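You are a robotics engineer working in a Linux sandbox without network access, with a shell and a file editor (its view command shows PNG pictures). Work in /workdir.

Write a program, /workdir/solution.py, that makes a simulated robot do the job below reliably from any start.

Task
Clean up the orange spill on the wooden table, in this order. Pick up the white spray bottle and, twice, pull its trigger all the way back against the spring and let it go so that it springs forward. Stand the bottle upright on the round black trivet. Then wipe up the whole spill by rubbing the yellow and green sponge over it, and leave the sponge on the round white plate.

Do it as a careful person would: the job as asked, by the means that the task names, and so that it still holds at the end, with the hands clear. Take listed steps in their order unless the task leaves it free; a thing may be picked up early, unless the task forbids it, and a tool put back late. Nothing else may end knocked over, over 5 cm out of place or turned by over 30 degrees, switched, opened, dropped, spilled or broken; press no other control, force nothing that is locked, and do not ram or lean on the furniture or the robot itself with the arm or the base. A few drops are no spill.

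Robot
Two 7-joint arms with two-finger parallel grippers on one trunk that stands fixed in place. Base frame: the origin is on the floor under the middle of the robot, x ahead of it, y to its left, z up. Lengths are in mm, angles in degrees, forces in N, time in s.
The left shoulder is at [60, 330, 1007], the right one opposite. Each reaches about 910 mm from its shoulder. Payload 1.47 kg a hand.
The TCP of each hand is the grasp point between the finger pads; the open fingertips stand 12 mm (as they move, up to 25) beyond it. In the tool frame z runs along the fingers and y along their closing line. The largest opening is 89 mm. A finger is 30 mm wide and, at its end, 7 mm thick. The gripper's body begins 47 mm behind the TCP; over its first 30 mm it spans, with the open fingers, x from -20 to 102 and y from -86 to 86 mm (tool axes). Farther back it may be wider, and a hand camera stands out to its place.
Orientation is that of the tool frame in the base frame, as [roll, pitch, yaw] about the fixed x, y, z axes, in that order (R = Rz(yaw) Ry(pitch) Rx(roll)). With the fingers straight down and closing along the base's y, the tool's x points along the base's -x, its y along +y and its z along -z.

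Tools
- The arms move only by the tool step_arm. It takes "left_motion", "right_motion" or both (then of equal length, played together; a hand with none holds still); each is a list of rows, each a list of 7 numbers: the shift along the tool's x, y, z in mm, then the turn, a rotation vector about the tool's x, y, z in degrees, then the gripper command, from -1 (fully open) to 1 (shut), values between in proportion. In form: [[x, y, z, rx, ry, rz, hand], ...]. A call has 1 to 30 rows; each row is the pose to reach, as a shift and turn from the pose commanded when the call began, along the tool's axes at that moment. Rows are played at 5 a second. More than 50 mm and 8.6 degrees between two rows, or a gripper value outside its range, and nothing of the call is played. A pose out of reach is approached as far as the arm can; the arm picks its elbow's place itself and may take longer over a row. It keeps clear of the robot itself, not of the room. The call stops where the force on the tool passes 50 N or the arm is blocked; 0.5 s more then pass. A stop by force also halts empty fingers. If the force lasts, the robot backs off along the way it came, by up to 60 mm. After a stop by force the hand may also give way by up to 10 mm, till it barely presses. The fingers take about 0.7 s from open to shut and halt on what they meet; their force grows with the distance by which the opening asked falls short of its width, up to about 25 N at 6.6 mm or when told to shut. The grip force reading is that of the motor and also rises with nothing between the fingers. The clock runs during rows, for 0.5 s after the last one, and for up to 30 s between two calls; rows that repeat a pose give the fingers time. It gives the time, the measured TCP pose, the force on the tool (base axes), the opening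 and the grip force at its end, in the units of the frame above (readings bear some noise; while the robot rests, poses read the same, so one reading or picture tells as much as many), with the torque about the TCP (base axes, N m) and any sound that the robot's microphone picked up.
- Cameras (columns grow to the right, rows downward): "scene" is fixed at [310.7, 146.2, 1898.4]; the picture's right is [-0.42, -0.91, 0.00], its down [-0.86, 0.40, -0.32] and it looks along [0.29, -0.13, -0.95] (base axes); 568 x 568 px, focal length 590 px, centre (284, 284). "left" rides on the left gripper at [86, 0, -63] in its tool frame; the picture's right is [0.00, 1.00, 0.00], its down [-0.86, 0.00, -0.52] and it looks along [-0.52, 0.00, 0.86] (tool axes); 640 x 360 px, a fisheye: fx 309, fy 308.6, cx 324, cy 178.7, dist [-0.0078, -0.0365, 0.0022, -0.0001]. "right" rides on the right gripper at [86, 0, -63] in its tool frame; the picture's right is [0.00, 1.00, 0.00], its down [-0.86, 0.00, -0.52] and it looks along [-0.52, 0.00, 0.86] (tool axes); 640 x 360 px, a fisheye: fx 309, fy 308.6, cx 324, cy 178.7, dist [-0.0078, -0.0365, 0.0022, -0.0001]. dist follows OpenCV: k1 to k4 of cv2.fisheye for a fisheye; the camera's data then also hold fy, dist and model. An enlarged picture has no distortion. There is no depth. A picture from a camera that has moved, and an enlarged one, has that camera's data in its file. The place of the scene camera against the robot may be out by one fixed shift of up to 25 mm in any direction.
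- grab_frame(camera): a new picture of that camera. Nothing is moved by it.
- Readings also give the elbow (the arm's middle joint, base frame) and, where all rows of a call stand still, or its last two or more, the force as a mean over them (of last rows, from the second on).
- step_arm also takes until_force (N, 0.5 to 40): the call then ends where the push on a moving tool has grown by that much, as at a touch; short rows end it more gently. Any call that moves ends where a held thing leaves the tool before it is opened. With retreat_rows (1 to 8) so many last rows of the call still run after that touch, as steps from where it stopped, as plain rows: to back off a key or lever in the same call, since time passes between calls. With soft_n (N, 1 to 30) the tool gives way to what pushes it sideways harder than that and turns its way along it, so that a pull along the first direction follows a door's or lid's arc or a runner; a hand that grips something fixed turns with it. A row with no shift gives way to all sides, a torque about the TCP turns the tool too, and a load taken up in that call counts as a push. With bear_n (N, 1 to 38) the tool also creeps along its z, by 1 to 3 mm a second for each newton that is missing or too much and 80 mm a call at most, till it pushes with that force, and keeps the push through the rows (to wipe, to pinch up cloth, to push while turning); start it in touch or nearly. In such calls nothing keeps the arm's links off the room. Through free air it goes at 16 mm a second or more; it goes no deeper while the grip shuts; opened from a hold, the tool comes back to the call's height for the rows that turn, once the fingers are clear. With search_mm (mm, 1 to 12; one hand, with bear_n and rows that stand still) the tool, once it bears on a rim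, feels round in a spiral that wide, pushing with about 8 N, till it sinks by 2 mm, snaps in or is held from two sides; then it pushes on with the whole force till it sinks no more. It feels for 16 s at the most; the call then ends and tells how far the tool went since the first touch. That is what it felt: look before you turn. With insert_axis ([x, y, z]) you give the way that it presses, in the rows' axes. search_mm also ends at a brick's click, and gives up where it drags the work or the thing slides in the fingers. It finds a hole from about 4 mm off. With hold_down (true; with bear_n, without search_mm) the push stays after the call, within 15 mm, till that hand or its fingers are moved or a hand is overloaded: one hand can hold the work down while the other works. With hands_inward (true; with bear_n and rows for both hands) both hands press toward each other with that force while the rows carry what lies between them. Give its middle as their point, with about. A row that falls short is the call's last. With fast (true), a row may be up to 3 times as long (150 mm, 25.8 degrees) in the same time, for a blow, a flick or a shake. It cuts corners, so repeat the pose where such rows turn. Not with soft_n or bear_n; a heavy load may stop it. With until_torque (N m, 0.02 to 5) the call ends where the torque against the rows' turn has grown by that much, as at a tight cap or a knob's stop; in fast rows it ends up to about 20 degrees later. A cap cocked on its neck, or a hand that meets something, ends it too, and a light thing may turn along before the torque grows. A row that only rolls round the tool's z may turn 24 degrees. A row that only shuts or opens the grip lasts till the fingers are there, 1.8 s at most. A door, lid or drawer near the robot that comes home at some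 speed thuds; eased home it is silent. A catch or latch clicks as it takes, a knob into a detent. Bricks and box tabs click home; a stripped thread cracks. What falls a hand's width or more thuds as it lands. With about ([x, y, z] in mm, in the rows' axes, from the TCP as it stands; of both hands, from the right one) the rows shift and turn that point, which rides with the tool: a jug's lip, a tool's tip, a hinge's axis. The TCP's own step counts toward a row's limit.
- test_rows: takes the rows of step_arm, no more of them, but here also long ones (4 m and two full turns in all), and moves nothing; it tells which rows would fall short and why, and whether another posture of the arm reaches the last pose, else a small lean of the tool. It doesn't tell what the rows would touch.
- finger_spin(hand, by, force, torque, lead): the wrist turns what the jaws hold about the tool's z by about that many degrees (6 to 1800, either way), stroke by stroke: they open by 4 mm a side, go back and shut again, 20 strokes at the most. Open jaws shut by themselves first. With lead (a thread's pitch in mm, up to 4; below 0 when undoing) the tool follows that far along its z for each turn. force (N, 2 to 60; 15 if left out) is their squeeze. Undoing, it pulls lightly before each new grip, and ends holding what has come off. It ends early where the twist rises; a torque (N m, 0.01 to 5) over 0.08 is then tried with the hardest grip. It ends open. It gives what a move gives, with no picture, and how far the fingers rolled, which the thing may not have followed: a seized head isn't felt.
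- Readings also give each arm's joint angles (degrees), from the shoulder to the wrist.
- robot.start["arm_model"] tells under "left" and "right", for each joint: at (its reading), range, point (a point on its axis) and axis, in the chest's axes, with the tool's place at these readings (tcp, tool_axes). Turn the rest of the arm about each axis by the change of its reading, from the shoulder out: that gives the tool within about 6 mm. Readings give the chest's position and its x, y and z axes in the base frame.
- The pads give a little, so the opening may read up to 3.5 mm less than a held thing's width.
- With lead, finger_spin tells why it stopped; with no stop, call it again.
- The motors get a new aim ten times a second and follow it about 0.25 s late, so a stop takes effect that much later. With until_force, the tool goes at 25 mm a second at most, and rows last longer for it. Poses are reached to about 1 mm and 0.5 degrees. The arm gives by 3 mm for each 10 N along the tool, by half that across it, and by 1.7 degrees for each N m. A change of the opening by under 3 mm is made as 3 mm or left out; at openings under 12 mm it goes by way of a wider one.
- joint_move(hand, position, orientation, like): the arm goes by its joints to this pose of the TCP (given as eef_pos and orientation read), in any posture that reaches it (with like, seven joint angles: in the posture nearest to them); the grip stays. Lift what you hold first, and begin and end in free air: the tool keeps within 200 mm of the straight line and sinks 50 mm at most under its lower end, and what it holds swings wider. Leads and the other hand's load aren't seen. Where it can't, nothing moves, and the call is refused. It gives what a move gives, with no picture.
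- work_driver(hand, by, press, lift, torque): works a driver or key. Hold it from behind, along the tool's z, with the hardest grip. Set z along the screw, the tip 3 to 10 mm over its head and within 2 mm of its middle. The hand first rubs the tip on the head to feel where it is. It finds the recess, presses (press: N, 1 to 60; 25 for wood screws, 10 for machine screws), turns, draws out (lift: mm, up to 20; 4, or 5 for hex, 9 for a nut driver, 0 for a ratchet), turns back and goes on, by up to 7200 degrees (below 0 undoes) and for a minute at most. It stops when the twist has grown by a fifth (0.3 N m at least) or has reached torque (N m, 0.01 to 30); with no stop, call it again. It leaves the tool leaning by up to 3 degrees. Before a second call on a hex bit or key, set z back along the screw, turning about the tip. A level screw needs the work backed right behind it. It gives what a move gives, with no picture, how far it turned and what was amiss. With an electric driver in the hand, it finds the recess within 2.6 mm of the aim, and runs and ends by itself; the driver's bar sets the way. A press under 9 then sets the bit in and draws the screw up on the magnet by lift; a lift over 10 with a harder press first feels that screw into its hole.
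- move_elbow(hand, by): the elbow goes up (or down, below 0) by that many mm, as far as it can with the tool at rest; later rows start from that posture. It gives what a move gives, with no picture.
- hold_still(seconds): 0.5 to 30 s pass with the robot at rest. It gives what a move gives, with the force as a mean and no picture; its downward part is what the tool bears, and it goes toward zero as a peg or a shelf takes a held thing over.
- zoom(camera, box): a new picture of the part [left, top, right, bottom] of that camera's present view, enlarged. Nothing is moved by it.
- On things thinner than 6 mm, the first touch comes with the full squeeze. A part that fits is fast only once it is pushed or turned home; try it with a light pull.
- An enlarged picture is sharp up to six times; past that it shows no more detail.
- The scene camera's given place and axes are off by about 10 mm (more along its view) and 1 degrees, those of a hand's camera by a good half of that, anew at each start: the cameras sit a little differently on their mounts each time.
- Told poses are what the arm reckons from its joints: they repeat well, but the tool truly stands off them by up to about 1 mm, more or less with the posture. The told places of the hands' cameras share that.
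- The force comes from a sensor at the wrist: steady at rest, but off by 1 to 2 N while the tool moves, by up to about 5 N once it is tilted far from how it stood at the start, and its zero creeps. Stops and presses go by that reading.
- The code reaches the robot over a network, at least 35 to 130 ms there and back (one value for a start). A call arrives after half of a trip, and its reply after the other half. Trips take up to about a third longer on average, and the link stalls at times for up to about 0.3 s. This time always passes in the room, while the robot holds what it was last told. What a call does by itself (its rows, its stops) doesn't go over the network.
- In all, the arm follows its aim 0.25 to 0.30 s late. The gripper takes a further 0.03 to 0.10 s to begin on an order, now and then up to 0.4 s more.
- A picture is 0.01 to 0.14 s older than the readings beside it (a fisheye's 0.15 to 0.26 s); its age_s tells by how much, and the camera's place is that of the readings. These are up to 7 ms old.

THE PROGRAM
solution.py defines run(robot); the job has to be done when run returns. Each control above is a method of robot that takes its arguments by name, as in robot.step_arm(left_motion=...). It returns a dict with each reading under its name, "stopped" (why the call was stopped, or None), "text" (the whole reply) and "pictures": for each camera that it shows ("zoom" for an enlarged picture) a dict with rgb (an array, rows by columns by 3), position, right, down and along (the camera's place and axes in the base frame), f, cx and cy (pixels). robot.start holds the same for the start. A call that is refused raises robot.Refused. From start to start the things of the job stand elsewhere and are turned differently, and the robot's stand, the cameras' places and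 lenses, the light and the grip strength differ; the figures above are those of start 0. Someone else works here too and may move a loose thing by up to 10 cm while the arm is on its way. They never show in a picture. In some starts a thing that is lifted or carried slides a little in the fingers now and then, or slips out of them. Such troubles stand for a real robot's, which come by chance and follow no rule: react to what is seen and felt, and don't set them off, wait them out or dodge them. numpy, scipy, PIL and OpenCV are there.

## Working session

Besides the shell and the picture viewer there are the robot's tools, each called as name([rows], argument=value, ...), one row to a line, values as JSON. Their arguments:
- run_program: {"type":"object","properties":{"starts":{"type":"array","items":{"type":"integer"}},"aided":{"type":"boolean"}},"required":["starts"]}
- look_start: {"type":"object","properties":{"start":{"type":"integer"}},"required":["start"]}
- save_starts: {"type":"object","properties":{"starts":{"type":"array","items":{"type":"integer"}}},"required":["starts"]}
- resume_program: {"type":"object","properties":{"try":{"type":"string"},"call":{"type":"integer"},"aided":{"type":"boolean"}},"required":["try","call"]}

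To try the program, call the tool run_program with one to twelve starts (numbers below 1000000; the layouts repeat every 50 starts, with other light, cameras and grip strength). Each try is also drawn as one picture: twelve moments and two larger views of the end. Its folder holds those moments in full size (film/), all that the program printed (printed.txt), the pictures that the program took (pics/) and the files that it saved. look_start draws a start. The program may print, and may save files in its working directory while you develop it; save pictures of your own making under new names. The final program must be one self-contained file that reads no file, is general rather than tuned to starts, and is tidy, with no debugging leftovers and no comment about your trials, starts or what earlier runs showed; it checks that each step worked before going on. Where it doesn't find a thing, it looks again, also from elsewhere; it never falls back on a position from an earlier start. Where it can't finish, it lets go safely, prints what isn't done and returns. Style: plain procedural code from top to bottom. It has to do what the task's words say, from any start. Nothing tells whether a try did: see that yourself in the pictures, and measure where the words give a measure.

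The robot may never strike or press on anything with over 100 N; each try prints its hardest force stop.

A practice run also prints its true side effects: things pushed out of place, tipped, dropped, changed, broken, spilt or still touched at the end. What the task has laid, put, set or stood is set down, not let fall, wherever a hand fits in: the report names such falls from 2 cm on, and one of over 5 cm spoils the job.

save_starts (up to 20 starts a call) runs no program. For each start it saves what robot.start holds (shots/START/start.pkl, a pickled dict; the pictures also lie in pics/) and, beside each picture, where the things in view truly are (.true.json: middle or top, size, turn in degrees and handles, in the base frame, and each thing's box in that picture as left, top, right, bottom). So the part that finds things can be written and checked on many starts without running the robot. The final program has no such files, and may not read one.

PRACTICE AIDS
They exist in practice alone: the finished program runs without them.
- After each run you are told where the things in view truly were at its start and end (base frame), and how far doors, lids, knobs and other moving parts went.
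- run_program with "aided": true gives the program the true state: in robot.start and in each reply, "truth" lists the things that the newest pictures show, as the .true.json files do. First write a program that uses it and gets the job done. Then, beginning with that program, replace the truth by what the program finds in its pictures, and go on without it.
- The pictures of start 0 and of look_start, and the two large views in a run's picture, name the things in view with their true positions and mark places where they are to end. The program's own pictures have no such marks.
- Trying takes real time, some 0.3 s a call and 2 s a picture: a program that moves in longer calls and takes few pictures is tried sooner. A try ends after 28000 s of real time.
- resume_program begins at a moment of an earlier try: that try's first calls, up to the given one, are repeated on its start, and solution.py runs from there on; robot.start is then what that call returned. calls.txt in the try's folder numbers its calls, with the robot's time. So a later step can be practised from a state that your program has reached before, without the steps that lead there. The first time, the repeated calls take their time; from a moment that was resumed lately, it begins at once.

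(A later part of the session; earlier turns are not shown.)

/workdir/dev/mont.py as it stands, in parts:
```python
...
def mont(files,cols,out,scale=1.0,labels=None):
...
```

```bash
cd /workdir && sed -n 1,420p solution.py
```

```text
"""Work the spray bottle's trigger twice, stand it on the trivet, wipe up the spill and leave the sponge on the plate.

The right hand holds the bottle by its head while the left one pinches the trigger against the collar;
the left hand then does the wiping. A hand's pose is [x, y, z, heading, dip]: the fingers point along
the heading, dip degrees below level, and close along a level line.
"""
import itertools

import cv2
import numpy as np
from scipy.ndimage import maximum_filter
from scipy.optimize import least_squares, minimize
from scipy.signal import fftconvolve
from scipy.spatial.transform import Rotation

UP = np.array([0.0, 0.0, 1.0])
HANDS = ("left", "right")
SHOULDER = {"left": np.array([60.0, 330, 1007]), "right": np.array([60.0, -330, 1007])}

# Gripper commands; the last two are openings of 44 and 48 mm.
OPEN, SHUT = -1.0, 1.0
SPONGE_SQUEEZE, NECK_CLEARANCE = 1 - 2 * 44 / 89, 1 - 2 * 48 / 89

# Poses of the left hand from which the table is surveyed; the right hand mirrors them.
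SURVEY = [(380, 220, 1250, -170, 90), (450, 250, 1230, -110, 55), (560, 300, 1250, -65, 25), (440, 260, 1250, -35, 28)]
HOME = SURVEY[-1]
HOME_JOINTS = [5, -50, -5, 137, 43, 46, -55]
BETWEEN_HANDS = np.array([600.0, -80])

# The area that is searched (x from, to; y from, to), its cell size, and where measuring the table's height begins.
WORK_AREA = (300, 960, -700, 620)
CELL = 2.0
USUAL_TABLE_HEIGHT = 860.0

TRIVET_RADIUS, TRIVET_HEIGHT = 90, 18
PLATE_RADIUS, PLATE_HEIGHT, PLATE_FLOOR = 100, 20, 6
SPONGE_LENGTH, SPONGE_WIDTH, SPONGE_HEIGHT = 90, 60, 32
CARRY_HEIGHT = 40

# Places on the bottle: x toward the nozzle, z up the neck from the foot.
HEAD = np.array([0, 0, 240.0])
GRIP_POINT = np.array([0, 0, 260.0])
PINCH_POINT = np.array([9.5, 0, 205])
NECK_POINT = np.array([0, 0, 189.0])
TRIGGER_PIVOT = np.array([35.5, 0, 248])
TEAL_MARKS = np.array([[0, 0, 216.0], [51, 0, 259], [43, 0, 220]])
PLAIN_MARKS = np.array([[0, 0, 257.0], [25, 0, 259], [-25, 0, 250], [0, 0, 185]])
TEAL, WHITE = 0, 1

# Ways in which a fit may move the bottle: (0 to 2 shift, 3 to 5 turn, in its own axes; first step).
ON_FOOT = [(0, 6), (1, 6), (5, 8)]
FLAT = [(0, 5), (2, 5), (4, 4)]
FREELY = [(0, 5), (1, 5), (2, 6), (3, 4), (4, 4), (5, 6)]

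# What is known so far: the last reading, the cameras' calibration, the table, the trivet and what the hands hold.
rig = {}


# ---------------------------------------------------------------- geometry and cameras

def turn(axis, degrees):
    return Rotation.from_rotvec(np.asarray(axis, float) * degrees, degrees=True).as_matrix()


def wrap(angle):
    return (angle + 180) % 360 - 180


def bearing(vector):
    return np.degrees(np.arctan2(vector[1], vector[0]))


def apart(one, other):
    return np.linalg.norm((one - other)[:2])


def tool_axes(pose):
    return turn(UP, pose[3]) @ turn([0, 1, 0], pose[4]) @ np.array([[0, 0, 1], [0, -1, 0], [1, 0, 0]])


def backed(pose, distance):
    """The pose drawn back along the fingers."""
    return np.r_[pose[:3] - distance * tool_axes(pose)[:, 2], pose[3:]]


def raised(pose, height):
    return pose + np.array([0, 0, height, 0, 0])


def in_reach(hand, pose):
    """Whether the arm spans the way from its shoulder to the wrist, which lies 247 mm back and 76 mm aside."""
    span = backed(pose, 247)[:3] - SHOULDER[hand]
    along = span @ tool_axes(pose)[:, 2]
    return np.hypot(along, np.sqrt(span @ span - along ** 2) - 76) < 625


def mounted(picture, error):
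    """The picture with its camera's mounting error (a shift and a turn, in the camera's axes) taken out."""
    axes = np.array([picture["right"], picture["down"], picture["along"]])
    return dict(picture, eye=picture["position"] + error[:3] @ axes, axes=turn(error[3:], 1) @ axes)


def project(view, points):
    """Fisheye pixel (column, row) of each point."""
    x, y, z = np.moveaxis((points - view["eye"]) @ view["axes"].T, -1, 0)
    radius = np.hypot(x, y) + 1e-9
    angle = np.minimum(np.arctan2(radius, z), 1.3)
    scale = angle * np.polyval([*view["dist"][::-1], 1], angle ** 2) / radius
    return np.stack([view["cx"] - 0.5 + view["f"] * scale * x, view["cy"] - 0.5 + view["fy"] * scale * y], -1)


def grid(area, step, height):
    x, y = np.meshgrid(np.arange(area[0], area[1], step), np.arange(area[2], area[3], step), indexing="ij")
    return np.stack([x, y, np.full(x.shape, height)], -1).astype(float)


def around(point, radius):
    return point[0] - radius, point[0] + radius, point[1] - radius, point[1] + radius


def sample(view, image, points):
    """What an image of this view shows at each point of a grid; 0 outside the picture."""
    return cv2.remap(image, project(view, points).astype(np.float32), None, cv2.INTER_LINEAR)


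def blur(image, sigma):
    return cv2.GaussianBlur(image.astype(np.float32), (0, 0), sigma)


def plan_view(view, points):
    return sample(view, blur(view["rgb"], 0.7), points)


def in_sight(view, solids=()):
    """1 for each pixel that shows the room past the hand's own fingers and these convex solids, else 0."""
    mask = np.uint8(view["rgb"].max(-1) > 12)
    for solid in [*view["fingers"], *solids]:
        cv2.fillConvexPoly(mask, cv2.convexHull(np.round(project(view, solid)).astype(np.int32)), 0)
    return mask


def colour_gains(view):
    """Factors for red, green and blue that take the camera's colour cast out: its black fingers come out grey."""
    fingers = view["rgb"][(in_sight(view) == 0) & (view["rgb"].max(-1) > 12)]
    tint = fingers[fingers.max(-1) < np.median(fingers.max(-1)) + 5].mean(0)
    return np.clip(tint[1] / tint, 0.85, 1.15)


def blend(views, points, cue, solids=()):
    """A cue of the plan views, averaged with more weight on near ones, and how well each point is seen (0 to 1)."""
    total = weights = 0
    for view in views:
        shown = cv2.erode(sample(view, in_sight(view, solids), points), np.ones((5, 5)))
        weight = shown / np.sum(((points - view["eye"]) / 400) ** 2, -1)
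        total, weights = total + weight * cue(plan_view(view, points)), weights + weight
    return total / (weights + 0.1), weights / (weights + 0.1)


def grain_matches(one, other, reach):
    """Pairs of cells at which the same patch of wood grain shows in two plan views."""
    half, far, pairs = 20, 20 + reach, []
    shown = cv2.blur((one[1] & other[1]).astype(np.float32), (2 * half, 2 * half)) > 0.99
    for i, j in itertools.product(range(far, shown.shape[0] - far, 24), range(far, shown.shape[1] - far, 30)):
        if not shown[i, j]:
            continue
        fit = cv2.matchTemplate(other[0][i - far:i + far + 1, j - far:j + far + 1],
                                one[0][i - half:i + half + 1, j - half:j + half + 1], cv2.TM_CCOEFF_NORMED)
        u, v = np.unravel_index(fit.argmax(), fit.shape)
        if fit[u, v] > 0.5 and 0 < u < 2 * reach and 0 < v < 2 * reach:
            before, after = fit[[u - 1, u], [v, v - 1]], fit[[u + 1, u], [v, v + 1]]
            fine = (after - before) / (4 * fit[u, v] - 2 * after - 2 * before + 1e-9)
            pairs.append([[i, j], [i + u - reach, j + v - reach] + fine])
    return np.array(pairs).reshape(-1, 2, 2)


def calibrate(pictures):
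    """Find the cameras' mounting errors and the table's height, so that the wood grain agrees in all views."""
    def views_for(x):
        return [mounted(p, x[:6] if p["hand"] == "left" else x[6:12]) for p in pictures]

    def on_table(view, rays, height):
        rays = rays @ view["axes"]
        return (view["eye"] + rays * (height - view["eye"][2]) / rays[:, 2:])[:, :2]

    def misfit(x):
        views = views_for(x)
        gaps = [on_table(views[a], rays_a, x[12]) - on_table(views[b], rays_b, x[12])
                for a, rays_a, b, rays_b in matches]
        return np.r_[np.concatenate(gaps).ravel(), (x - start) / spread]

    x = start = np.r_[np.zeros(12), rig["table"]]
    spread = np.r_[np.tile([10, 10, 10, 1, 1, 1], 2), 50]
    for reach, tolerance in ((20, 5.0), (6, 1.5), (3, 1.0)):
        views, cells, grains, matches = views_for(x), grid(WORK_AREA, CELL, x[12]), [], []
        for view in views:
            plan = plan_view(view, cells)
            grain = plan[..., 0] - 0.6 * plan[..., 2]
            grain = blur(grain, 0.8) - blur(grain, 4)
            grains.append((grain / (np.sqrt(blur(grain ** 2, 5)) + 0.3), plan.sum(-1) > 60))
        for a, b in itertools.combinations(range(len(views)), 2):
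            points = cells[0, 0] + CELL * grain_matches(grains[a], grains[b], reach) @ np.eye(2, 3)
            matches.append((a, (points[:, 0] - views[a]["eye"]) @ views[a]["axes"].T,
                            b, (points[:, 1] - views[b]["eye"]) @ views[b]["axes"].T))
        result = least_squares(misfit, x, loss="cauchy", f_scale=tolerance, x_scale="jac")
        x = result.x
    if np.sum(np.abs(result.fun) < 1.5) < 600:
        return None
    rig["mount"], rig["table"] = {"left": x[:6], "right": x[6:12]}, x[12]
    return views_for(x)


# ---------------------------------------------------------------- finding the bottle

def ring(z, half_x, half_y, power=1.0):
    angles = np.linspace(0, 2 * np.pi, 16, endpoint=False)
    circle = np.column_stack([np.cos(angles), np.sin(angles)])
    return np.column_stack([np.sign(circle) * abs(circle) ** power * [half_x, half_y], np.full(16, z)])


def slab(outline, half_y):
    return np.array([[x, y, z] for x, z in outline for y in (-half_y, half_y)], float)


# Convex parts: body, neck, collar, stem, head, tail, nozzle and the two halves of the trigger.
BOTTLE_PARTS = [
    (WHITE, np.r_[ring(2, 50, 26, 0.75), ring(50, 53, 29, 0.75), ring(100, 52, 28, 0.75),
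                  ring(125, 43, 25, 0.8), ring(172, 16, 15)]),
    (WHITE, np.r_[ring(170, 15, 15), ring(206, 14, 14)]),
    (TEAL, np.r_[ring(206, 16.5, 16.5), ring(226, 16.5, 16.5)]),
    (TEAL, np.r_[ring(226, 11, 11), ring(237, 11, 11)]),
    (WHITE, slab([(-38, 237), (-35, 257), (-25, 269), (5, 269.5), (44.5, 268), (44.5, 247), (10, 237)], 12)),
    (WHITE, slab([(-40, 224), (-38, 240), (-18, 240), (-33, 224)], 12)),
    (TEAL, slab([(44.5, 252), (44.5, 266.5), (57, 266.5), (57, 252)], 7.5)),
    (TEAL, slab([(33, 243), (41, 245), (47, 218), (41, 218)], 6)),
    (TEAL, slab([(47, 218), (41, 218), (38, 201), (43, 200)], 6)),
]


def colour_cues(view):
    """How surely each pixel is teal, and white, from -1 to 1; 0 where a black finger may hide them."""
    if "cues" not in view:
        rgb = blur(view["rgb"], 0.7)
        teal = np.clip((rgb[..., 1:].min(-1) - rgb[..., 0]) / (rgb.max(-1) + 10) / 0.12 - 2, -1, 1)
        light = rgb.min(-1) - 2 * np.maximum(rgb[..., 0] - rgb[..., 2], 0)
        usual = np.median(light[rgb.max(-1) > 40])
        white = np.clip((light / usual - 1.1) / 0.4, -1, 1)
        hidden = (rgb.max(-1) < 0.55 * usual) & (teal < 0) | (in_sight(view) == 0)
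        view["cues"] = np.dstack([teal, np.maximum(white, teal)]) * ~hidden[..., None]
    return view["cues"]


def bottle_score(views, foot, axes, trigger=0.0):
    """How well a drawing of the bottle agrees with the views, and the share of its teal that they bear out."""
    parts = [corners for _, corners in BOTTLE_PARTS]
    parts[-2:] = [(corners - TRIGGER_PIVOT) @ turn([0, 1, 0], trigger).T + TRIGGER_PIVOT for corners in parts[-2:]]
    points, ends = foot + np.concatenate(parts) @ axes.T, np.cumsum([len(part) for part in parts])[:-1]
    score = found = drawn = 0.0
    for view in views:
        pixels = project(view, points)
        low, high = np.clip([pixels.min(0) - 2, pixels.max(0) + 3], 0, view["rgb"].shape[1::-1]).astype(int)
        if np.any(high <= low):
            continue
        cues = colour_cues(view)[low[1]:high[1], low[0]:high[0]]
        canvas = np.zeros(cues.shape, np.uint8)
        outlines = np.split(np.round((pixels - low) * 16).astype(np.int32), ends)
        eye = (view["eye"] - foot) @ axes
        for k in np.argsort([-np.linalg.norm(np.clip(eye, part.min(0), part.max(0)) - eye) for part in parts]):
            colour = (255, 0) if BOTTLE_PARTS[k][0] == TEAL else (0, 255)
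            cv2.fillConvexPoly(canvas, cv2.convexHull(outlines[k]), colour, cv2.LINE_AA, 4)
        score += np.dot(cv2.sumElems(canvas * cues)[:2], [1, 0.1]) / 255
        found += np.sum(canvas[..., TEAL] * (cues[..., TEAL] > 0)) / 255
        drawn += np.sum(canvas[..., TEAL] * (cues[..., TEAL] != 0)) / 255
    return score, found / (drawn + 20)


def fit_bottle(views, foot, axes, moves, trigger=0.0):
    """Shift and turn the drawing of the bottle, in the given ways, till it agrees best with the views."""
    def placed(x):
        change = np.zeros(6)
        change[[way for way, _ in moves]] = x * [step for _, step in moves]
        turned = axes @ turn(change[3:], 1)
        return foot + axes @ (HEAD + change[:3]) - turned @ HEAD, turned

    x = np.zeros(len(moves))
    for size in (1.0, -0.5):
        options = {"initial_simplex": x + size * np.eye(len(x) + 1, len(x), -1),
                   "xatol": 0.06, "fatol": np.inf, "maxfev": 40 * len(x)}
        x = minimize(lambda y: -bottle_score(views, *placed(y), trigger)[0], x, method="Nelder-Mead", options=options).x
    foot, axes = placed(x)
    score, match = bottle_score(views, foot, axes, trigger)
    return {"foot": foot, "axes": axes, "score": score, "match": match,
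            "lean": np.degrees(np.arccos(np.clip(axes[2, 2], -1, 1)))}


def likely_bottles(views, height, attitude, plain=()):
    """Poses with the foot at this height that put the teal marks on teal in the views, and the plain ones off it."""
    step, yaws, total = 6, np.arange(0, 360, 12), 0
    teal = [blur(np.maximum(colour_cues(view)[..., TEAL], 0), 1.5) for view in views]
    for k, mark in enumerate(np.array([*TEAL_MARKS, *plain]) @ attitude.T):
        cells = grid(WORK_AREA, step, height + mark[2])
        vote = blur(sum(sample(view, image, cells) for view, image in zip(views, teal)), 0.8)
        shifts = [-np.round(turn(UP, yaw)[:2] @ mark / step).astype(int) for yaw in yaws]
        votes = np.array([np.roll(vote, shift, (0, 1)) for shift in shifts])
        total = total + (votes if k < len(TEAL_MARKS) else -2 * votes)
    peaks = np.argwhere((total == maximum_filter(total, (1, 5, 5))) & (total > 0.25 * total.max()))
    peaks = sorted(peaks.tolist(), key=lambda peak: -total[tuple(peak)])[:80]
    poses = [(np.r_[cells[i, j, :2], height], turn(UP, yaws[k]) @ attitude) for k, i, j in peaks]
    return sorted(poses, key=lambda pose: -bottle_score(views, *pose)[0])


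def find_bottle(views, last=None):
    """The bottle where it rests: upright on the table or on the trivet, or else on one of its sides."""
    def merit(fit):
        return fit["score"] * fit["match"] if fit["score"] > 0 else fit["score"]

    levels = rig["table"] + np.array([0, TRIVET_HEIGHT])
    poses = [pose for level in levels for pose in likely_bottles(views, level, np.eye(3))[:2]]
    for side in (90, -90):
        poses += likely_bottles(views, levels[0] + 28, turn([1, 0, 0], side), PLAIN_MARKS)[:2]
    poses += [(last["foot"], last["axes"])] if last else []
    fits = [fit_bottle(views, foot, axes, ON_FOOT if axes[2, 2] > 0.5 else FLAT) for foot, axes in poses]
    if not fits:
        return None
    best = max(fits, key=merit)
    free = fit_bottle(views, best["foot"], best["axes"], FREELY)
    if best["lean"] < 45:
        head, upright = free["foot"] + free["axes"] @ HEAD, turn(UP, bearing(free["axes"][:, 0]))
        fits += [fit_bottle(views, np.r_[head[:2], level], upright, ON_FOOT) for level in levels]
    else:
        fits.append(free)
    best = max(fits, key=merit)
    return best if best["match"] > 0.5 else None


# ---------------------------------------------------------------- finding the flat things

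def offsets(radius):
    """Place of each cell of a square kernel from its middle, as x + iy."""
    steps = np.arange(-int(radius / CELL), int(radius / CELL) + 1) * CELL
    return steps[:, None] + 1j * steps[None, :]


def average(plan, kernel):
    """Mean of the plan under the kernel, for each place of the kernel."""
    return fftconvolve(plan, np.conj(kernel[::-1, ::-1]), "same") / np.abs(kernel).sum()


def edge_directions(plan):
    """Direction of the edges in a plan view, as complex numbers of twice its angle."""
    down, across = np.gradient(np.log(blur(plan.mean(-1), 0.6) + 10))
    slope = down + 1j * across
    return slope ** 2 / (abs(slope) ** 2 + 0.03 ** 2)


def roundness(edges, seen, inner, outer):
    """For each middle, how well the edges between two radii follow a circle, over the sectors in sight."""
    z = offsets(outer)
    sectors = np.floor(np.angle(z) / (np.pi / 6)) % 12
    fits = shares = 0
    for k in range(12):
        band = 1.0 * (abs(z) > inner) * (abs(z) < outer) * (sectors == k)
        share = np.maximum(average(seen, band), 0)
        fit = np.maximum(average(edges, band * np.exp(2j * np.angle(z))).real, 0)
        fits, shares = fits + np.sqrt(fit * share), shares + share
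    return (fits / (shares + 1.5)) ** 2


def best_cell(cells, score, least, last=None):
    """The cell with the highest score, if that is enough; a thing seen before can't be far from its last place."""
    if last is not None:
        score = score * (np.linalg.norm((cells - last)[..., :2], axis=-1) < 150)
    best = np.unravel_index(score.argmax(), score.shape)
    return cells[best] if score[best] > least else None


def find_trivet(views, foot, axes, last=None):
    """Middle of the trivet's top, seen past the bottle: a round rim with parallel bars inside."""
    cells = grid(WORK_AREA, CELL, rig["table"] + TRIVET_HEIGHT - 2)
    bottle = [foot + corners * [1.1, 1.2, 1] @ axes.T for _, corners in BOTTLE_PARTS]
    edges, seen = blend(views, cells, edge_directions, bottle)
    inside = 1.0 * (abs(offsets(TRIVET_RADIUS)) < TRIVET_RADIUS - 15)
    bars = abs(average(edges, inside)) / (average(seen, inside) + 0.1)
    rim = roundness(edges, seen, TRIVET_RADIUS - 11, TRIVET_RADIUS + 2)
    middle = best_cell(cells, rim * np.minimum(bars / 0.25, 1), 0.25, last)
    return None if middle is None else middle + 2 * UP


def find_plate(views, last=None):
    """Middle of the plate's floor: a round rim, white inside."""
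    cells = grid(WORK_AREA, CELL, rig["table"] + PLATE_HEIGHT)
    white = np.max([sample(view, colour_cues(view)[..., WHITE], cells) > 0.85 for view in views], 0)
    white = average(1.0 * white, 1.0 * (abs(offsets(PLATE_RADIUS)) < PLATE_RADIUS - 10))
    rim = roundness(*blend(views, cells, edge_directions), PLATE_RADIUS - 4, PLATE_RADIUS + 2)
    middle = best_cell(cells, rim * np.minimum(white / 0.4, 1), 0.42, last)
    return None if middle is None else middle - (PLATE_HEIGHT - PLATE_FLOOR) * UP


def greenness(rgb):
    return np.clip((rgb[..., 1] - rgb[..., ::2].max(-1)) / (rgb[..., 1] + 10) / 0.08 - 1.8, -1, 1)


def find_sponge(views, base=0):
    """Middle of the sponge's green top and the heading of its long side, if it lies this far over the table."""
    cells, z = grid(WORK_AREA, CELL, rig["table"] + base + SPONGE_HEIGHT), offsets(60)
    green, _ = blend(views, cells, greenness)
    middle = np.unravel_index(average(green, 1.0 * (abs(z) < 35)).argmax(), green.shape)
    near = tuple(slice(max(k - 60, 0), k + 60) for k in middle)
    scores = {}
    for heading in range(0, 180, 3):
        along = z * np.exp(-1j * np.radians(heading))
        depth = np.minimum(SPONGE_LENGTH / 2 - abs(along.real), SPONGE_WIDTH / 2 - abs(along.imag))
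        scores[heading] = average(green[near], np.clip(depth / CELL + 0.5, 0, 1))
    heading = max(scores, key=lambda k: scores[k].max())
    top = best_cell(cells[near], scores[heading], 0.35)
    return None if top is None else {"top": top, "heading": heading}


def orangeness(plan):
    red, green, blue = np.moveaxis(plan, -1, 0)
    return (red - blue) / (red + 10) * (green < 0.78 * red) * (red > 50)
```

```bash
cd /workdir && sed -n 420,720p solution.py
```

```text
    return (red - blue) / (red + 10) * (green < 0.78 * red) * (red > 50)


def find_spill(views):
    """The points of the table that the spill covers, and how orange it is."""
    cells = grid(WORK_AREA, CELL, rig["table"])
    orange = np.sort([blur(orangeness(plan_view(view, cells)), 0.7) for view in views], 0)[-min(3, len(views))]
    core = cv2.erode(orange, np.uint8(abs(offsets(16)) <= 16))
    seed = np.unravel_index(core.argmax(), core.shape)
    level = float(orange[seed])
    if core[seed] < 0.38:
        return None
    patches = cv2.morphologyEx(np.uint8(orange > 0.78 * level), cv2.MORPH_OPEN, np.ones((5, 5)))
    labels = cv2.connectedComponents(patches)[1]
    points = cells[labels == labels[seed]]
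    return {"points": points, "level": level} if labels[seed] and np.ptp(points, axis=0).max() < 200 else None


def spill_left(views, spill):
    """Points of the spill's patch that any of the views still shows orange, and the share of the patch in sight."""
    cells = grid(around(spill["points"].mean(0), 120), 1.0, rig["table"])
    patch = np.zeros(cells.shape[:2], np.uint8)
    corners = np.round(spill["points"] - cells[0, 0])[:, 1::-1].astype(np.int32)
    cv2.fillConvexPoly(patch, cv2.convexHull(corners), 1)
    plans = [plan_view(view, cells) for view in views]
    orange = np.max([orangeness(plan) for plan in plans], 0) > 0.82 * spill["level"]
    wood = np.max([(plan.max(-1) > 50) & (greenness(plan) < 0) for plan in plans], 0)
    return cells[orange & (cv2.dilate(patch, np.ones((17, 17))) > 0)], wood[patch > 0].mean()


# ---------------------------------------------------------------- moving and looking

def tool(hand):
    """Measured place and axes of a hand's tool."""
    reading = rig["reading"]
    return (np.array(reading[hand + "_eef_pos"], float),
            Rotation.from_euler("xyz", reading[hand + "_orientation"], degrees=True).as_matrix())


def pose_of(hand):
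    place, axes = tool(hand)
    return np.r_[place, bearing([-axes[1, 1], axes[0, 1]]), bearing([axes[2, 0], -axes[2, 2]])]


def gap(hand):
    return rig["reading"][hand + "_finger_gap"]


def play(robot, paths, **options):
    """Take the hands through their lists of poses; tells why the arms stopped early, or None."""
    for first in range(0, max(map(len, paths.values())), 28):
        for hand, path in paths.items():
            place, axes = tool(hand)
            options[hand + "_motion"] = [
                np.r_[(pose[:3] - place) @ axes, Rotation.from_matrix(axes.T @ tool_axes(pose)).as_rotvec(degrees=True),
                      rig["grip"][hand]].tolist() for pose in path[first:first + 28]]
        rig["reading"] = robot.step_arm(**options)
        if rig["reading"]["stopped"]:
            return rig["reading"]["stopped"]
    return None


def way_to(hand, goal):
    way = goal - pose_of(hand)
    return np.r_[way[:3], wrap(way[3:])]


def glide(robot, goals, step, **options):
    """Move the hands straight to their goals, by this many mm a row at most."""
    ways = {hand: way_to(hand, goal) for hand, goal in goals.items()}
    rows = max(max(np.linalg.norm(way[:3]) / step, np.linalg.norm(way[3:]) / min(step / 3, 7)) for way in ways.values())
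    shares = np.linspace(0, 1, int(rows) + 2)[1:, None]
    return play(robot, {hand: pose_of(hand) + shares * way for hand, way in ways.items()}, **options)


def go(robot, step=30, **goals):
    """Move the hands to their goals; false if a push or a slip ended the move."""
    goals = {hand: np.array(goal, float) for hand, goal in goals.items()}
    for tolerance in (2.5, 4, 8):
        if glide(robot, goals, step):
            return False
        if all(np.linalg.norm(way_to(hand, goal)) < tolerance for hand, goal in goals.items()):
            return True
    raise RuntimeError("an arm can't reach its goal")


def set_grip(robot, hand, grip):
    rig["grip"][hand] = grip
    rig["reading"] = robot.step_arm(**{hand + "_motion": [[0, 0, 0, 0, 0, 0, grip]] * 3})


def mirrored(hand, pose):
    return np.array(pose, float) * ([1, 1, 1, 1, 1] if hand == "left" else [1, -1, 1, -1, 1])


def take_home_posture(robot, hand):
    home = mirrored(hand, HOME)
    angles = Rotation.from_matrix(tool_axes(home)).as_euler("xyz", degrees=True)
    try:
        rig["reading"] = robot.joint_move(hand=hand, position=home[:3].tolist(), orientation=angles.tolist(),
                                          like=HOME_JOINTS)
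    except robot.Refused:
        go(robot, **{hand: home})


def go_home(robot, *hands):
    """Bring the hands to their resting poses, high over the table, and unwind an arm that has twisted."""
    go(robot, **{hand: mirrored(hand, HOME) for hand in hands})
    for hand in hands:
        if np.abs(np.array(rig["reading"][hand + "_joint angles"]) - HOME_JOINTS).max() > 60:
            take_home_posture(robot, hand)


def finger_solids(hand):
    place, axes = tool(hand)
    side, tip = gap(hand) / 2, 25 - 13 * (gap(hand) / 89) ** 2
    outline = ((side - 1, tip), (side + 9, tip), (side - 1, -50), (side + 30, -50))
    return [place + np.array([[x, sign * y, z] for x in (-16, 16) for y, z in outline]) @ axes.T for sign in (-1, 1)]


def look(robot, *hands):
    """A new view from each of these hands' cameras."""
    rig["reading"], views = robot.hold_still(seconds=0.5), []
    for hand in hands:
        picture = robot.grab_frame(camera=hand)["pictures"][hand]
        view = mounted(dict(picture, hand=hand, fingers=finger_solids(hand)), rig["mount"][hand])
        gains = rig["gains"].setdefault(hand, colour_gains(view))
        views.append(dict(view, rgb=np.uint8(np.clip(view["rgb"] * gains + 0.5, 0, 255))))
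    return views


def survey(robot, *hands):
    """Views of the table from all sides, taken with these hands."""
    go_home(robot, *hands)
    views = []
    for pose in SURVEY:
        go(robot, **{hand: mirrored(hand, pose) for hand in hands})
        views += look(robot, *hands)
    return views


def seek(robot, name, finder, views, *known):
    """What the finder makes of these views, or else of new ones that the free hands take from elsewhere."""
    thing = finder(views, *known)
    for _ in range(2):
        if thing is None:
            thing = finder(survey(robot, *[hand for hand in HANDS if not rig["held"][hand]]), *known)
    if thing is None:
        raise RuntimeError(f"the {name} isn't to be seen")
    return thing


def lower(robot, hand, depth, force):
    """Lower the hand till what it holds touches down; false if it meets nothing or loses it."""
    stopped = glide(robot, {hand: raised(pose_of(hand), -depth)}, 3, until_force=force)
    return bool(stopped) and "left the tool" not in stopped


def release(robot, hand, grip=OPEN):
    """Open the fingers this far and draw the hand back; its next move opens them fully."""
    set_grip(robot, hand, grip)
    rig["held"][hand] = None
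    go(robot, 20, **{hand: backed(pose_of(hand), 110)})
    rig["grip"][hand] = OPEN


# ---------------------------------------------------------------- the bottle

def bottle_grip(bottle):
    """Pose of the right hand with the bottle's head between its fingers, from behind or from the front."""
    point = bottle["foot"] + bottle["axes"] @ GRIP_POINT
    outward = bearing(point - SHOULDER["right"])
    off = (bearing(bottle["axes"][:, 0]) - outward + 90) % 180 - 90
    for askew in range(0, 45, 5):
        pose = np.r_[point, outward + off - np.sign(off) * min(askew, abs(off)), 45]
        if in_reach("right", pose) and in_reach("right", backed(pose, 100)):
            return pose
    raise RuntimeError("the bottle is out of reach")


def held_bottle():
    """Foot and axes of the bottle in the right hand."""
    place, axes = tool("right")
    return place + axes @ rig["held"]["right"][0], axes @ rig["held"]["right"][1]


def note_hold(bottle):
    place, axes = tool("right")
    rig["held"]["right"] = (bottle["foot"] - place) @ axes, axes.T @ bottle["axes"]


def carrying_pose(foot, heading):
    """Pose of the right hand that has the bottle upright with its foot here."""
    offset, axes = rig["held"]["right"]
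    pose = np.r_[0, 0, 0, heading, bearing([axes[0, 2], -axes[2, 2]])]
    return np.r_[foot - tool_axes(pose) @ offset, pose[3:]]


def bears_bottle():
    return 15 < gap("right") < 36 and rig["reading"]["right_force"][2] < rig["unladen"] - 4


def check_hold(views, trigger=0.0):
    """Measure how the bottle sits in the right hand; false if it is gone or has slid to the fingers' ends."""
    foot, axes = held_bottle()
    start = max((foot + axes @ [x, 0, z] for x in (0, -10, 10, -20, 20) for z in (0, -10, -20, -30, -40)),
                key=lambda place: bottle_score(views, place, axes, trigger)[0])
    bottle = fit_bottle(views, start, axes, FLAT, trigger)
    if bottle["match"] < 0.4 or not 15 < gap("right") < 36:
        return False
    note_hold(bottle)
    slide = (tool("right")[0] - bottle["foot"]) @ bottle["axes"] - GRIP_POINT
    return slide[2] < 16 and abs(slide[0]) < 22 and bottle["lean"] < 15


def pick_up_bottle(robot, bottle):
    """Close in on the head, looking on the way, grip it and lift; false if it has been moved or didn't come along."""
    for distance in (100, 50):
        go(robot, right=backed(bottle_grip(bottle), distance))
        seen = find_bottle(look(robot, *HANDS), bottle)
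        if seen is None or apart(seen["foot"], bottle["foot"]) > 12 or seen["axes"][:, 0] @ bottle["axes"][:, 0] < 0.97:
            go(robot, right=backed(pose_of("right"), 110 - distance))
            return False
        bottle = seen
    grip = bottle_grip(bottle)
    go(robot, 15, right=grip)
    if bottle_score(look(robot, *HANDS), bottle["foot"], bottle["axes"])[1] < 0.3:
        release(robot, "right")
        return False
    rig["unladen"] = rig["reading"]["right_force"][2]
    set_grip(robot, "right", SHUT)
    place, axes = tool("right")
    side = axes[:, 1] * np.sign(axes[:, 1] @ bottle["axes"][:, 1])
    nozzle = np.cross(side, bottle["axes"][:, 2])
    nozzle /= np.linalg.norm(nozzle)
    aligned = np.column_stack([nozzle, side, np.cross(nozzle, side)])
    note_hold({"foot": place - aligned @ GRIP_POINT, "axes": aligned})
    if 20 < gap("right") < 29:
        foot = np.r_[bottle["foot"][:2], rig["table"] + CARRY_HEIGHT]
        if go(robot, 10, right=carrying_pose(foot, grip[3])) and bears_bottle():
            return True
    put_bottle_back(robot)
    return False


def put_bottle_back(robot):
    """Stand the bottle where it hangs, if the hand still has it, but not on the trivet's rim; draw the hand away."""
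    rig["reading"] = robot.hold_still(seconds=0.5)
    if bears_bottle():
        foot = held_bottle()[0]
        if 30 < apart(foot, rig["trivet"]) < TRIVET_RADIUS + 40:
            foot = np.r_[rig["trivet"][:2], rig["table"] + CARRY_HEIGHT]
            go(robot, 10, right=raised(pose_of("right"), foot[2] - held_bottle()[0][2]))
        go(robot, 10, right=carrying_pose(foot, pose_of("right")[3]))
        lower(robot, "right", foot[2] - rig["table"] + 10, 4)
    release(robot, "right")


def raising_path(hand, bottle, spot):
    """Poses of a hand that takes the fallen bottle by its neck, tips it up about its foot and lifts it over a spot."""
    edge, heading = np.r_[bottle["foot"][:2], rig["table"]], bearing(bottle["axes"][:, 2])
    neck = turn(UP, -heading) @ (bottle["foot"] + bottle["axes"] @ NECK_POINT - edge)
    off = wrap(bearing(spot - SHOULDER[hand]) - heading)
    shares = np.linspace(0, 1, 45)
    headings = heading + (off - np.clip(off, -35, 35)) * shares ** 2
    arc = [np.r_[edge + turn(UP, heading) @ turn([0, -1, 0], 90 * share) @ neck + CARRY_HEIGHT * share ** 3 * UP,
                 heading, 90 - 90 * share] for share, heading in zip(shares, headings)]
    over = np.r_[spot[:2], arc[-1][2:]]
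    return [*arc, *np.linspace(arc[-1], over, int(apart(arc[-1], over) / 15) + 2)]


def raise_bottle(robot, bottle, spot):
    """Stand the fallen bottle up on a free spot, with the hand that has more room for it."""
    hands = [hand for hand in HANDS if all(in_reach(hand, pose) for pose in raising_path(hand, bottle, spot))]
    if not hands:
        raise RuntimeError("the bottle has fallen out of reach")
    hand = max(hands, key=lambda hand: apart(bottle["foot"], SHOULDER[hand]))
    for distance in (140, 60):
        glide(robot, {hand: backed(raising_path(hand, bottle, spot)[0], distance)}, 30)
        bottle = fit_bottle(look(robot, *HANDS), bottle["foot"], bottle["axes"], FREELY)
    path = raising_path(hand, bottle, spot)
    set_grip(robot, hand, NECK_CLEARANCE)
    if bottle["match"] > 0.5:
        glide(robot, {hand: path[0]}, 5, until_force=6)
    if np.linalg.norm(way_to(hand, path[0])) < 18:
        set_grip(robot, hand, SHUT)
    if 24 < gap(hand) < 42:
        play(robot, {hand: [pose for pose in path if pose[2] > pose_of(hand)[2]]})
        lower(robot, hand, CARRY_HEIGHT + 20, 4)
        set_grip(robot, hand, NECK_CLEARANCE)
        lower(robot, hand, 12, 12)
    release(robot, hand, NECK_CLEARANCE)
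    glide(robot, {hand: raised(pose_of(hand), 100)}, 30)
    go_home(robot, hand)


def pinch_pose():
    """Pose of the left hand with one finger before the trigger and the other behind the collar."""
    foot, axes = held_bottle()
    return np.r_[foot + axes @ PINCH_POINT, pose_of("right")[3] - 90, 0]
```

```bash
cd /workdir && sed -n 720,995p solution.py; ls runs/029_start22/pics | head -60; cat dev/mont.py
```

```text
def trigger_angle(views):
    return max(range(-4, 26, 2), key=lambda angle: bottle_score(views, *held_bottle(), angle)[0])


def pull_trigger(robot, done):
    """Turn the bottle's side to the left hand, which pinches the trigger twice; false if the hold fails."""
    foot = np.r_[held_bottle()[0][:2], rig["table"] + CARRY_HEIGHT]
    for _ in range(20):
        heading = bearing(foot - SHOULDER["left"]) - 35
        if (apart(foot, SHOULDER["left"]) > 520 and in_reach("left", np.r_[foot + PINCH_POINT, heading, 0])
                and in_reach("right", carrying_pose(foot, heading + 90))):
            break
        foot[:2] += 0.1 * (BETWEEN_HANDS - foot[:2])
    if not (go(robot, 15, right=carrying_pose(foot, heading + 90)) and bears_bottle()):
        return False
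    firm = True
    for _ in range(3):
        for distance, height in ((130, 20), (60, 0), (0, 0)):
            if firm:
                firm = go(robot, 30 if height else 15, left=raised(backed(pinch_pose(), distance), height))
                firm = check_hold(look(robot, "left")) and firm
        while firm and done["pulls"] < 2 and np.linalg.norm((pinch_pose() - pose_of("left"))[:3]) < 8:
            set_grip(robot, "left", SHUT)
            views = look(robot, "left")
            pulled = check_hold(views, 20) and 46 < gap("left") < 57 and trigger_angle(views) > 10
            set_grip(robot, "left", OPEN)
            views = look(robot, "left")
            firm = check_hold(views)
            if not pulled or (firm and trigger_angle(views) > 8):
                break
            done["pulls"] += 1
        go(robot, 15, left=backed(pose_of("left"), max(130 - apart(pose_of("left"), pinch_pose()), 0)))
        if done["pulls"] == 2 or not firm:
            break
    go_home(robot, "left")
    return firm and done["pulls"] == 2


def watching_pose(point):
    """Pose from which the left camera sees the bottle's side and the table under it."""
    heading = bearing(point - SHOULDER["left"]) - 20
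    return backed(np.r_[point[:2], 1230, heading, 0], min(430, apart(point, SHOULDER["left"]) - 380)) + [0, 0, 0, 0, 12]


def track_trivet(robot, views, foot, axes):
    """Keep the trivet's place up to date; a small difference is only that of a poorer view."""
    seen = seek(robot, "trivet", find_trivet, views, foot, axes, rig["trivet"])
    if rig["trivet"] is None or apart(seen, rig["trivet"]) > 18:
        rig["trivet"] = seen


def stand_on_trivet(robot):
    """Carry the bottle to the trivet, looking before and over it, and set it down; false if the hold fails."""
    height = rig["table"] + CARRY_HEIGHT
    for short in (150, 0, 0, 0, 0):
        foot, trivet = held_bottle()[0], rig["trivet"]
        goal = np.r_[trivet[:2] + (foot - trivet)[:2] * min(short / (apart(foot, trivet) + 1), 1), height]
        heading = bearing(goal - SHOULDER["right"]) + 10
        if foot[2] < height - 4 and not go(robot, 10, right=raised(pose_of("right"), height - foot[2])):
            return False
        if not (go(robot, 15, right=carrying_pose(goal, heading)) and bears_bottle()):
            return False
        go(robot, left=watching_pose(trivet))
        views = look(robot, *HANDS)
        if not (check_hold(views[:1]) and bears_bottle()):
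            return False
        track_trivet(robot, views, *held_bottle())
        if apart(goal, rig["trivet"]) < 18:
            break
    else:
        raise RuntimeError("the bottle can't be brought over the trivet")
    go(robot, 10, right=carrying_pose(np.r_[rig["trivet"][:2], held_bottle()[0][2]], heading))
    if not lower(robot, "right", held_bottle()[0][2] - rig["trivet"][2] + 10, 4):
        return False
    release(robot, "right")
    return True


def spray(robot, views, done):
    """Work the trigger twice and leave the bottle standing on the trivet, as far as that is still to do."""
    bottle, stood, done["bottle"] = None, done["bottle"], False
    for _ in range(10):
        seen = seek(robot, "bottle", find_bottle, views, bottle)
        if seen["lean"] > 20:
            views = survey(robot, *HANDS)
            seen = seek(robot, "bottle", find_bottle, views, bottle)
        if seen["lean"] > 20:
            raise_bottle(robot, seen, (bottle or seen)["foot"])
            views, stood = look(robot, *HANDS), False
            continue
        bottle = seen
        track_trivet(robot, views, bottle["foot"], bottle["axes"])
        if stood and apart(bottle["foot"], rig["trivet"]) < 35:
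            done["bottle"] = True
            go_home(robot, *HANDS)
            return bottle
        go_home(robot, "left")
        if pick_up_bottle(robot, bottle):
            stood = (done["pulls"] == 2 or pull_trigger(robot, done)) and stand_on_trivet(robot)
            if not stood:
                put_bottle_back(robot)
        views = look(robot, *HANDS)
    raise RuntimeError("the bottle keeps getting away")


# ---------------------------------------------------------------- the sponge

def sponge_grip(sponge, bottle):
    """Pose of the left hand across the sponge's narrow width, clear of the bottle."""
    outward = bearing(sponge["top"] - SHOULDER["left"])
    off = (sponge["heading"] - outward + 100) % 180 - 100
    for askew, dip, way in itertools.product((0, 10, 20), (70, 60), (off, off - 180 * np.sign(off))):
        pose = np.r_[sponge["top"] + UP, outward + way - np.sign(way) * askew, dip]
        clear = min(apart(backed(pose, back)[:3], bottle["foot"]) for back in (0, 140, 280)) > 125
        if abs(way) < 115 and clear and in_reach("left", pose) and in_reach("left", backed(pose, 110)):
            return pose
    raise RuntimeError("the sponge is out of reach")


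def holds_sponge(views):
    """Whether the left camera shows the sponge between the fingers, and they press on it."""
    place, axes = tool("left")
    patch = place + grid((-12, 13, -12, 13), 3, 6) @ axes.T
    return greenness(plan_view(views[0], patch)).mean() > 0 and rig["reading"]["left_finger_force"] > 3


def carry_sponge(robot, point, heading):
    """Lift the sponge clear of the plate's rim and take it over a point; false if it is lost."""
    here = pose_of("left")
    here[2] = rig["table"] + SPONGE_HEIGHT + CARRY_HEIGHT + 2
    return go(robot, 15, left=here) and go(robot, 15, left=np.r_[point[:2], here[2], heading, here[4]])


def pick_up_sponge(robot, sponge, bottle, plate):
    """Close in on the sponge, looking on the way, and grip it; false if it has been moved or isn't in the fingers."""
    for distance in (110, 50):
        go(robot, left=backed(sponge_grip(sponge, bottle), distance))
        seen = find_sponge(look(robot, "left"), PLATE_FLOOR * (apart(sponge["top"], plate) < PLATE_RADIUS))
        if (seen is None or apart(seen["top"], sponge["top"]) > 15
                or abs(wrap(2 * (seen["heading"] - sponge["heading"]))) > 30):
            go(robot, left=backed(pose_of("left"), 200 - distance))
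            return False
        sponge = seen
    glide(robot, {"left": sponge_grip(sponge, bottle)}, 10, until_force=6)
    set_grip(robot, "left", SPONGE_SQUEEZE)
    rig["held"]["left"] = True
    if holds_sponge(look(robot, "left")):
        return True
    release(robot, "left")
    return False


def rubbing_path(points, heading):
    """Lanes along and then across the sponge that take it beyond the points on every side."""
    axes = turn(UP, heading)[:2, :2]
    low, high = (points[:, :2] @ axes).min(0), (points[:, :2] @ axes).max(0)
    half = np.maximum((high - low - [SPONGE_LENGTH, SPONGE_WIDTH]) / 2 + 18, 15)
    lanes = [np.linspace(-1, 1, int(2 * size / 20) + 2) for size in half]
    corners = [(end * (-1) ** k, lane) for k, lane in enumerate(lanes[1]) for end in (-1, 1)]
    corners += [(lane * -corners[-1][0], end * (-1) ** k) for k, lane in enumerate(lanes[0]) for end in (1, -1)]
    corners = ((low + high) / 2 + np.array(corners + [(0, 0)]) * half) @ axes.T
    legs = [np.linspace(a, b, int(np.linalg.norm(b - a) / 12) + 2)[1:] for a, b in zip(corners, corners[1:])]
    return np.concatenate([corners[:1], *legs])


def rub(robot, spill, done):
    """Rub till the views show none of the spill; false if the sponge is lost."""
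    middle, points = spill["points"].mean(0), spill["points"]
    heading = bearing(middle - SHOULDER["left"])
    for _ in range(5):
        path = rubbing_path(points, heading)
        if not (carry_sponge(robot, path[0], heading) and lower(robot, "left", CARRY_HEIGHT + 10, 3)):
            return False
        for first in range(0, len(path), 28):
            touching = pose_of("left")
            if play(robot, {"left": [np.r_[point, touching[2:]] for point in path[first:first + 28]]}, bear_n=5):
                return False
        if not carry_sponge(robot, middle + turn(UP, heading) @ [-35, 115, 0], heading):
            return False
        views = look(robot, *HANDS)
        if not holds_sponge(views):
            return False
        remains, shown = spill_left(views, spill)
        if len(remains) < 6 and shown > 0.97:
            done["spill"] = True
            return True
        points = remains if len(remains) >= 6 else spill["points"]
    raise RuntimeError("some of the spill won't come off")


def lay_on_plate(robot, plate):
    """Carry the sponge over the plate and set it down; false if it is lost."""
    for _ in range(4):
        if not carry_sponge(robot, plate, bearing(plate - SHOULDER["left"])):
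            return False
        views = look(robot, *HANDS)
        if not holds_sponge(views):
            return False
        plate = seek(robot, "plate", find_plate, views, plate)
        if apart(pose_of("left")[:3], plate) < 15:
            break
    else:
        raise RuntimeError("the sponge can't be brought over the plate")
    if not lower(robot, "left", CARRY_HEIGHT + 5, 2):
        return False
    release(robot, "left")
    return True


def put_sponge_back(robot):
    """Lay the sponge where it hangs, if the hand still has it, and draw the hand away."""
    if holds_sponge(look(robot, "left")):
        lower(robot, "left", max(pose_of("left")[2] - rig["table"] - SPONGE_HEIGHT + 2, 1), 2)
    release(robot, "left")


def wipe(robot, spill, bottle, done):
    """Wipe up the spill and leave the sponge on the plate."""
    laid = False
    for _ in range(10):
        views = look(robot, *HANDS)
        sponge = seek(robot, "sponge", find_sponge, views, PLATE_FLOOR * laid)
        plate = seek(robot, "plate", find_plate, views)
        go_home(robot, "left")
        if laid and apart(sponge["top"], plate) < 40:
            done["sponge"] = True
            return
        laid = False
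        if pick_up_sponge(robot, sponge, bottle, plate):
            laid = (done["spill"] or rub(robot, spill, done)) and lay_on_plate(robot, plate)
            if not laid:
                put_sponge_back(robot)
    raise RuntimeError("the sponge keeps getting away")


# ---------------------------------------------------------------- the job

def let_go(robot):
    """Set down whatever the hands hold and raise them."""
    try:
        if rig["held"]["left"]:
            put_sponge_back(robot)
        if apart(pose_of("left"), pose_of("right")) < 100:
            release(robot, "left")
        if rig["held"]["right"]:
            put_bottle_back(robot)
        go_home(robot, *HANDS)
    except (RuntimeError, robot.Refused) as trouble:
        print("The hands can't be cleared:", trouble)


def run(robot):
    rig.update(reading=robot.start, table=USUAL_TABLE_HEIGHT, mount={hand: np.zeros(6) for hand in HANDS},
               grip={hand: OPEN for hand in HANDS}, held={hand: None for hand in HANDS}, gains={}, trivet=None)
    done = {"pulls": 0, "bottle": False, "spill": False, "sponge": False}
    try:
        go(robot, **{hand: raised(pose_of(hand), HOME[2] - pose_of(hand)[2]) for hand in HANDS})
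        for hand in HANDS:
            take_home_posture(robot, hand)
        views = seek(robot, "table", calibrate, survey(robot, *HANDS))
        spill = seek(robot, "spill", find_spill, views)
        bottle = spray(robot, views, done)
        wipe(robot, spill, bottle, done)
        go(robot, left=watching_pose(rig["trivet"]))
        views = look(robot, *HANDS)
        if bottle_score(views[:1], bottle["foot"], bottle["axes"])[1] < 0.35:
            spray(robot, views, done)
        go_home(robot, *HANDS)
        print("Done: two pulls, bottle on the trivet, spill wiped up, sponge on the plate.")
    except (RuntimeError, robot.Refused) as trouble:
        let_go(robot)
        steps = {"pull the trigger twice": done["pulls"] == 2, "stand the bottle on the trivet": done["bottle"],
                 "wipe up the spill": done["spill"], "leave the sponge on the plate": done["sponge"]}
        print(f"Stopped because {trouble}. Not done: " + "; ".join(step for step, ok in steps.items() if not ok))
000_left.json
000_left.png
000_right.json
000_right.png
000_scene.json
000_scene.png
009_left.json
009_left.png
010_right.json
010_right.png
014_left.json
014_left.png
015_right.json
015_right.png
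018_left.json
018_left.png
019_right.json
019_right.png
023_left.json
023_left.png
024_right.json
024_right.png
029_left.json
029_left.png
030_right.json
030_right.png
034_left.json
034_left.png
035_right.json
035_right.png
039_left.json
039_left.png
040_right.json
040_right.png
049_left.json
049_left.png
060_left.json
060_left.png
061_right.json
061_right.png
066_left.json
066_left.png
067_right.json
067_right.png
071_left.json
071_left.png
072_right.json
072_right.png
075_left.json
075_left.png
076_right.json
076_right.png
084_left.json
084_left.png
087_left.json
087_left.png
091_left.json
091_left.png
094_left.json
094_left.png
import cv2,numpy as np,sys
def mont(files,cols,out,scale=1.0,labels=None):
    ims=[]
    for i,f in enumerate(files):
        im=cv2.imread(f) if isinstance(f,str) else f.copy()
        if scale!=1: im=cv2.resize(im,None,fx=scale,fy=scale,interpolation=cv2.INTER_AREA if scale<1 else cv2.INTER_CUBIC)
        if labels: cv2.putText(im,str(labels[i]),(5,20),0,0.7,(0,0,255),2)
        ims.append(im)
    h=max(i.shape[0] for i in ims); w=max(i.shape[1] for i in ims)
    rows=(len(ims)+cols-1)//cols
    M=np.zeros((rows*h,cols*w,3),np.uint8)
    for i,im in enumerate(ims):
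        M[i//cols*h:i//cols*h+im.shape[0],i%cols*w:i%cols*w+im.shape[1]]=im
    cv2.imwrite(out,M)
```

```bash
cd /workdir && ls runs/029_start22 runs/029_start22/film; ls runs/029_start22/pics | grep png | tr '\n' ' '; echo; grep grab_frame runs/029_start22/calls.txt | awk '{print $1}' | tr '\n' ' '; echo; ls runs/029_start23/pics | grep png | tr '\n' ' '; echo; grep grab_frame runs/029_start23/calls.txt | awk '{print $1}' | tr '\n' ' '; echo; cat runs/029_start22/pics/049_left.json
```

```text
runs/029_start22:
calls.txt
film
film.png
pics
printed.txt
solution.py

runs/029_start22/film:
00_0s.png
01_17s.png
02_35s.png
03_51s.png
04_68s.png
05_80s.png
06_97s.png
07_109s.png
08_136s.png
09_162s.png
10_181s.png
11_206s.png
000_left.png 000_right.png 000_scene.png 009_left.png 010_right.png 014_left.png 015_right.png 018_left.png 019_right.png 023_left.png 024_right.png 029_left.png 030_right.png 034_left.png 035_right.png 039_left.png 040_right.png 049_left.png 060_left.png 061_right.png 066_left.png 067_right.png 071_left.png 072_right.png 075_left.png 076_right.png 084_left.png 087_left.png 091_left.png 094_left.png 098_left.png 101_left.png 105_left.png 112_left.png 113_right.png 118_left.png 119_right.png 126_left.png 127_right.png 131_left.png 132_right.png 136_left.png 140_left.png 144_left.png 157_left.png 158_right.png 162_left.png 163_right.png 169_left.png 170_right.png 175_left.png 176_right.png 
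7 8 11 12 15 16 19 20 24 25 28 29 32 33 40 49 50 54 55 58 59 62 63 69 72 75 78 81 84 87 93 94 98 99 105 106 109 110 114 117 121 131 132 136 137 142 143 147 148 
000_left.png 000_right.png 000_scene.png 009_left.png 010_right.png 014_left.png 015_right.png 018_left.png 019_right.png 023_left.png 024_right.png 029_left.png 030_right.png 034_left.png 035_right.png 039_left.png 040_right.png 047_left.png 058_left.png 059_right.png 064_left.png 065_right.png 068_left.png 069_right.png 073_left.png 074_right.png 081_left.png 093_left.png 094_right.png 098_left.png 099_right.png 103_left.png 104_right.png 107_left.png 108_right.png 116_left.png 119_left.png 122_left.png 126_left.png 129_left.png 133_left.png 136_left.png 144_left.png 145_right.png 149_left.png 150_right.png 157_left.png 158_right.png 162_left.png 163_right.png 167_left.png 171_left.png 175_left.png 188_left.png 189_right.png 193_left.png 194_right.png 200_left.png 201_right.png 205_left.png 207_right.png 
7 8 11 12 15 16 19 20 24 25 28 29 32 33 39 48 49 53 54 57 58 61 62 68 77 78 82 83 86 87 90 91 97 100 103 106 109 112 115 121 122 126 127 133 134 137 138 142 145 149 160 161 165 166 171 172 176 177 
{"position": [468.5, -68.6, 1210.5], "right": [-1.0, -0.0093, -0.0002], "down": [-0.0046, 0.5143, -0.8576], "along": [0.0081, -0.8576, -0.5143], "f": 309.0, "cx": 324.0, "cy": 178.7, "fy": 308.6, "dist": [-0.0078, -0.0365, 0.0022, -0.0001], "model": "fisheye", "age_s": 0.222}
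```

```bash
cd /workdir && python - <<'E'
import sys; sys.path.insert(0,'dev')
from mont import mont
a='runs/029_start22/pics/'; b='runs/029_start23/pics/'
f=[a+'039_left.png',a+'049_left.png',a+'084_left.png',b+'047_left.png',b+'081_left.png',b+'116_left.png']
mont(f,3,'/tmp/m.png',0.9,[x[8:16]+x[-13:] for x in f])
E
```

```text
(no output)
```

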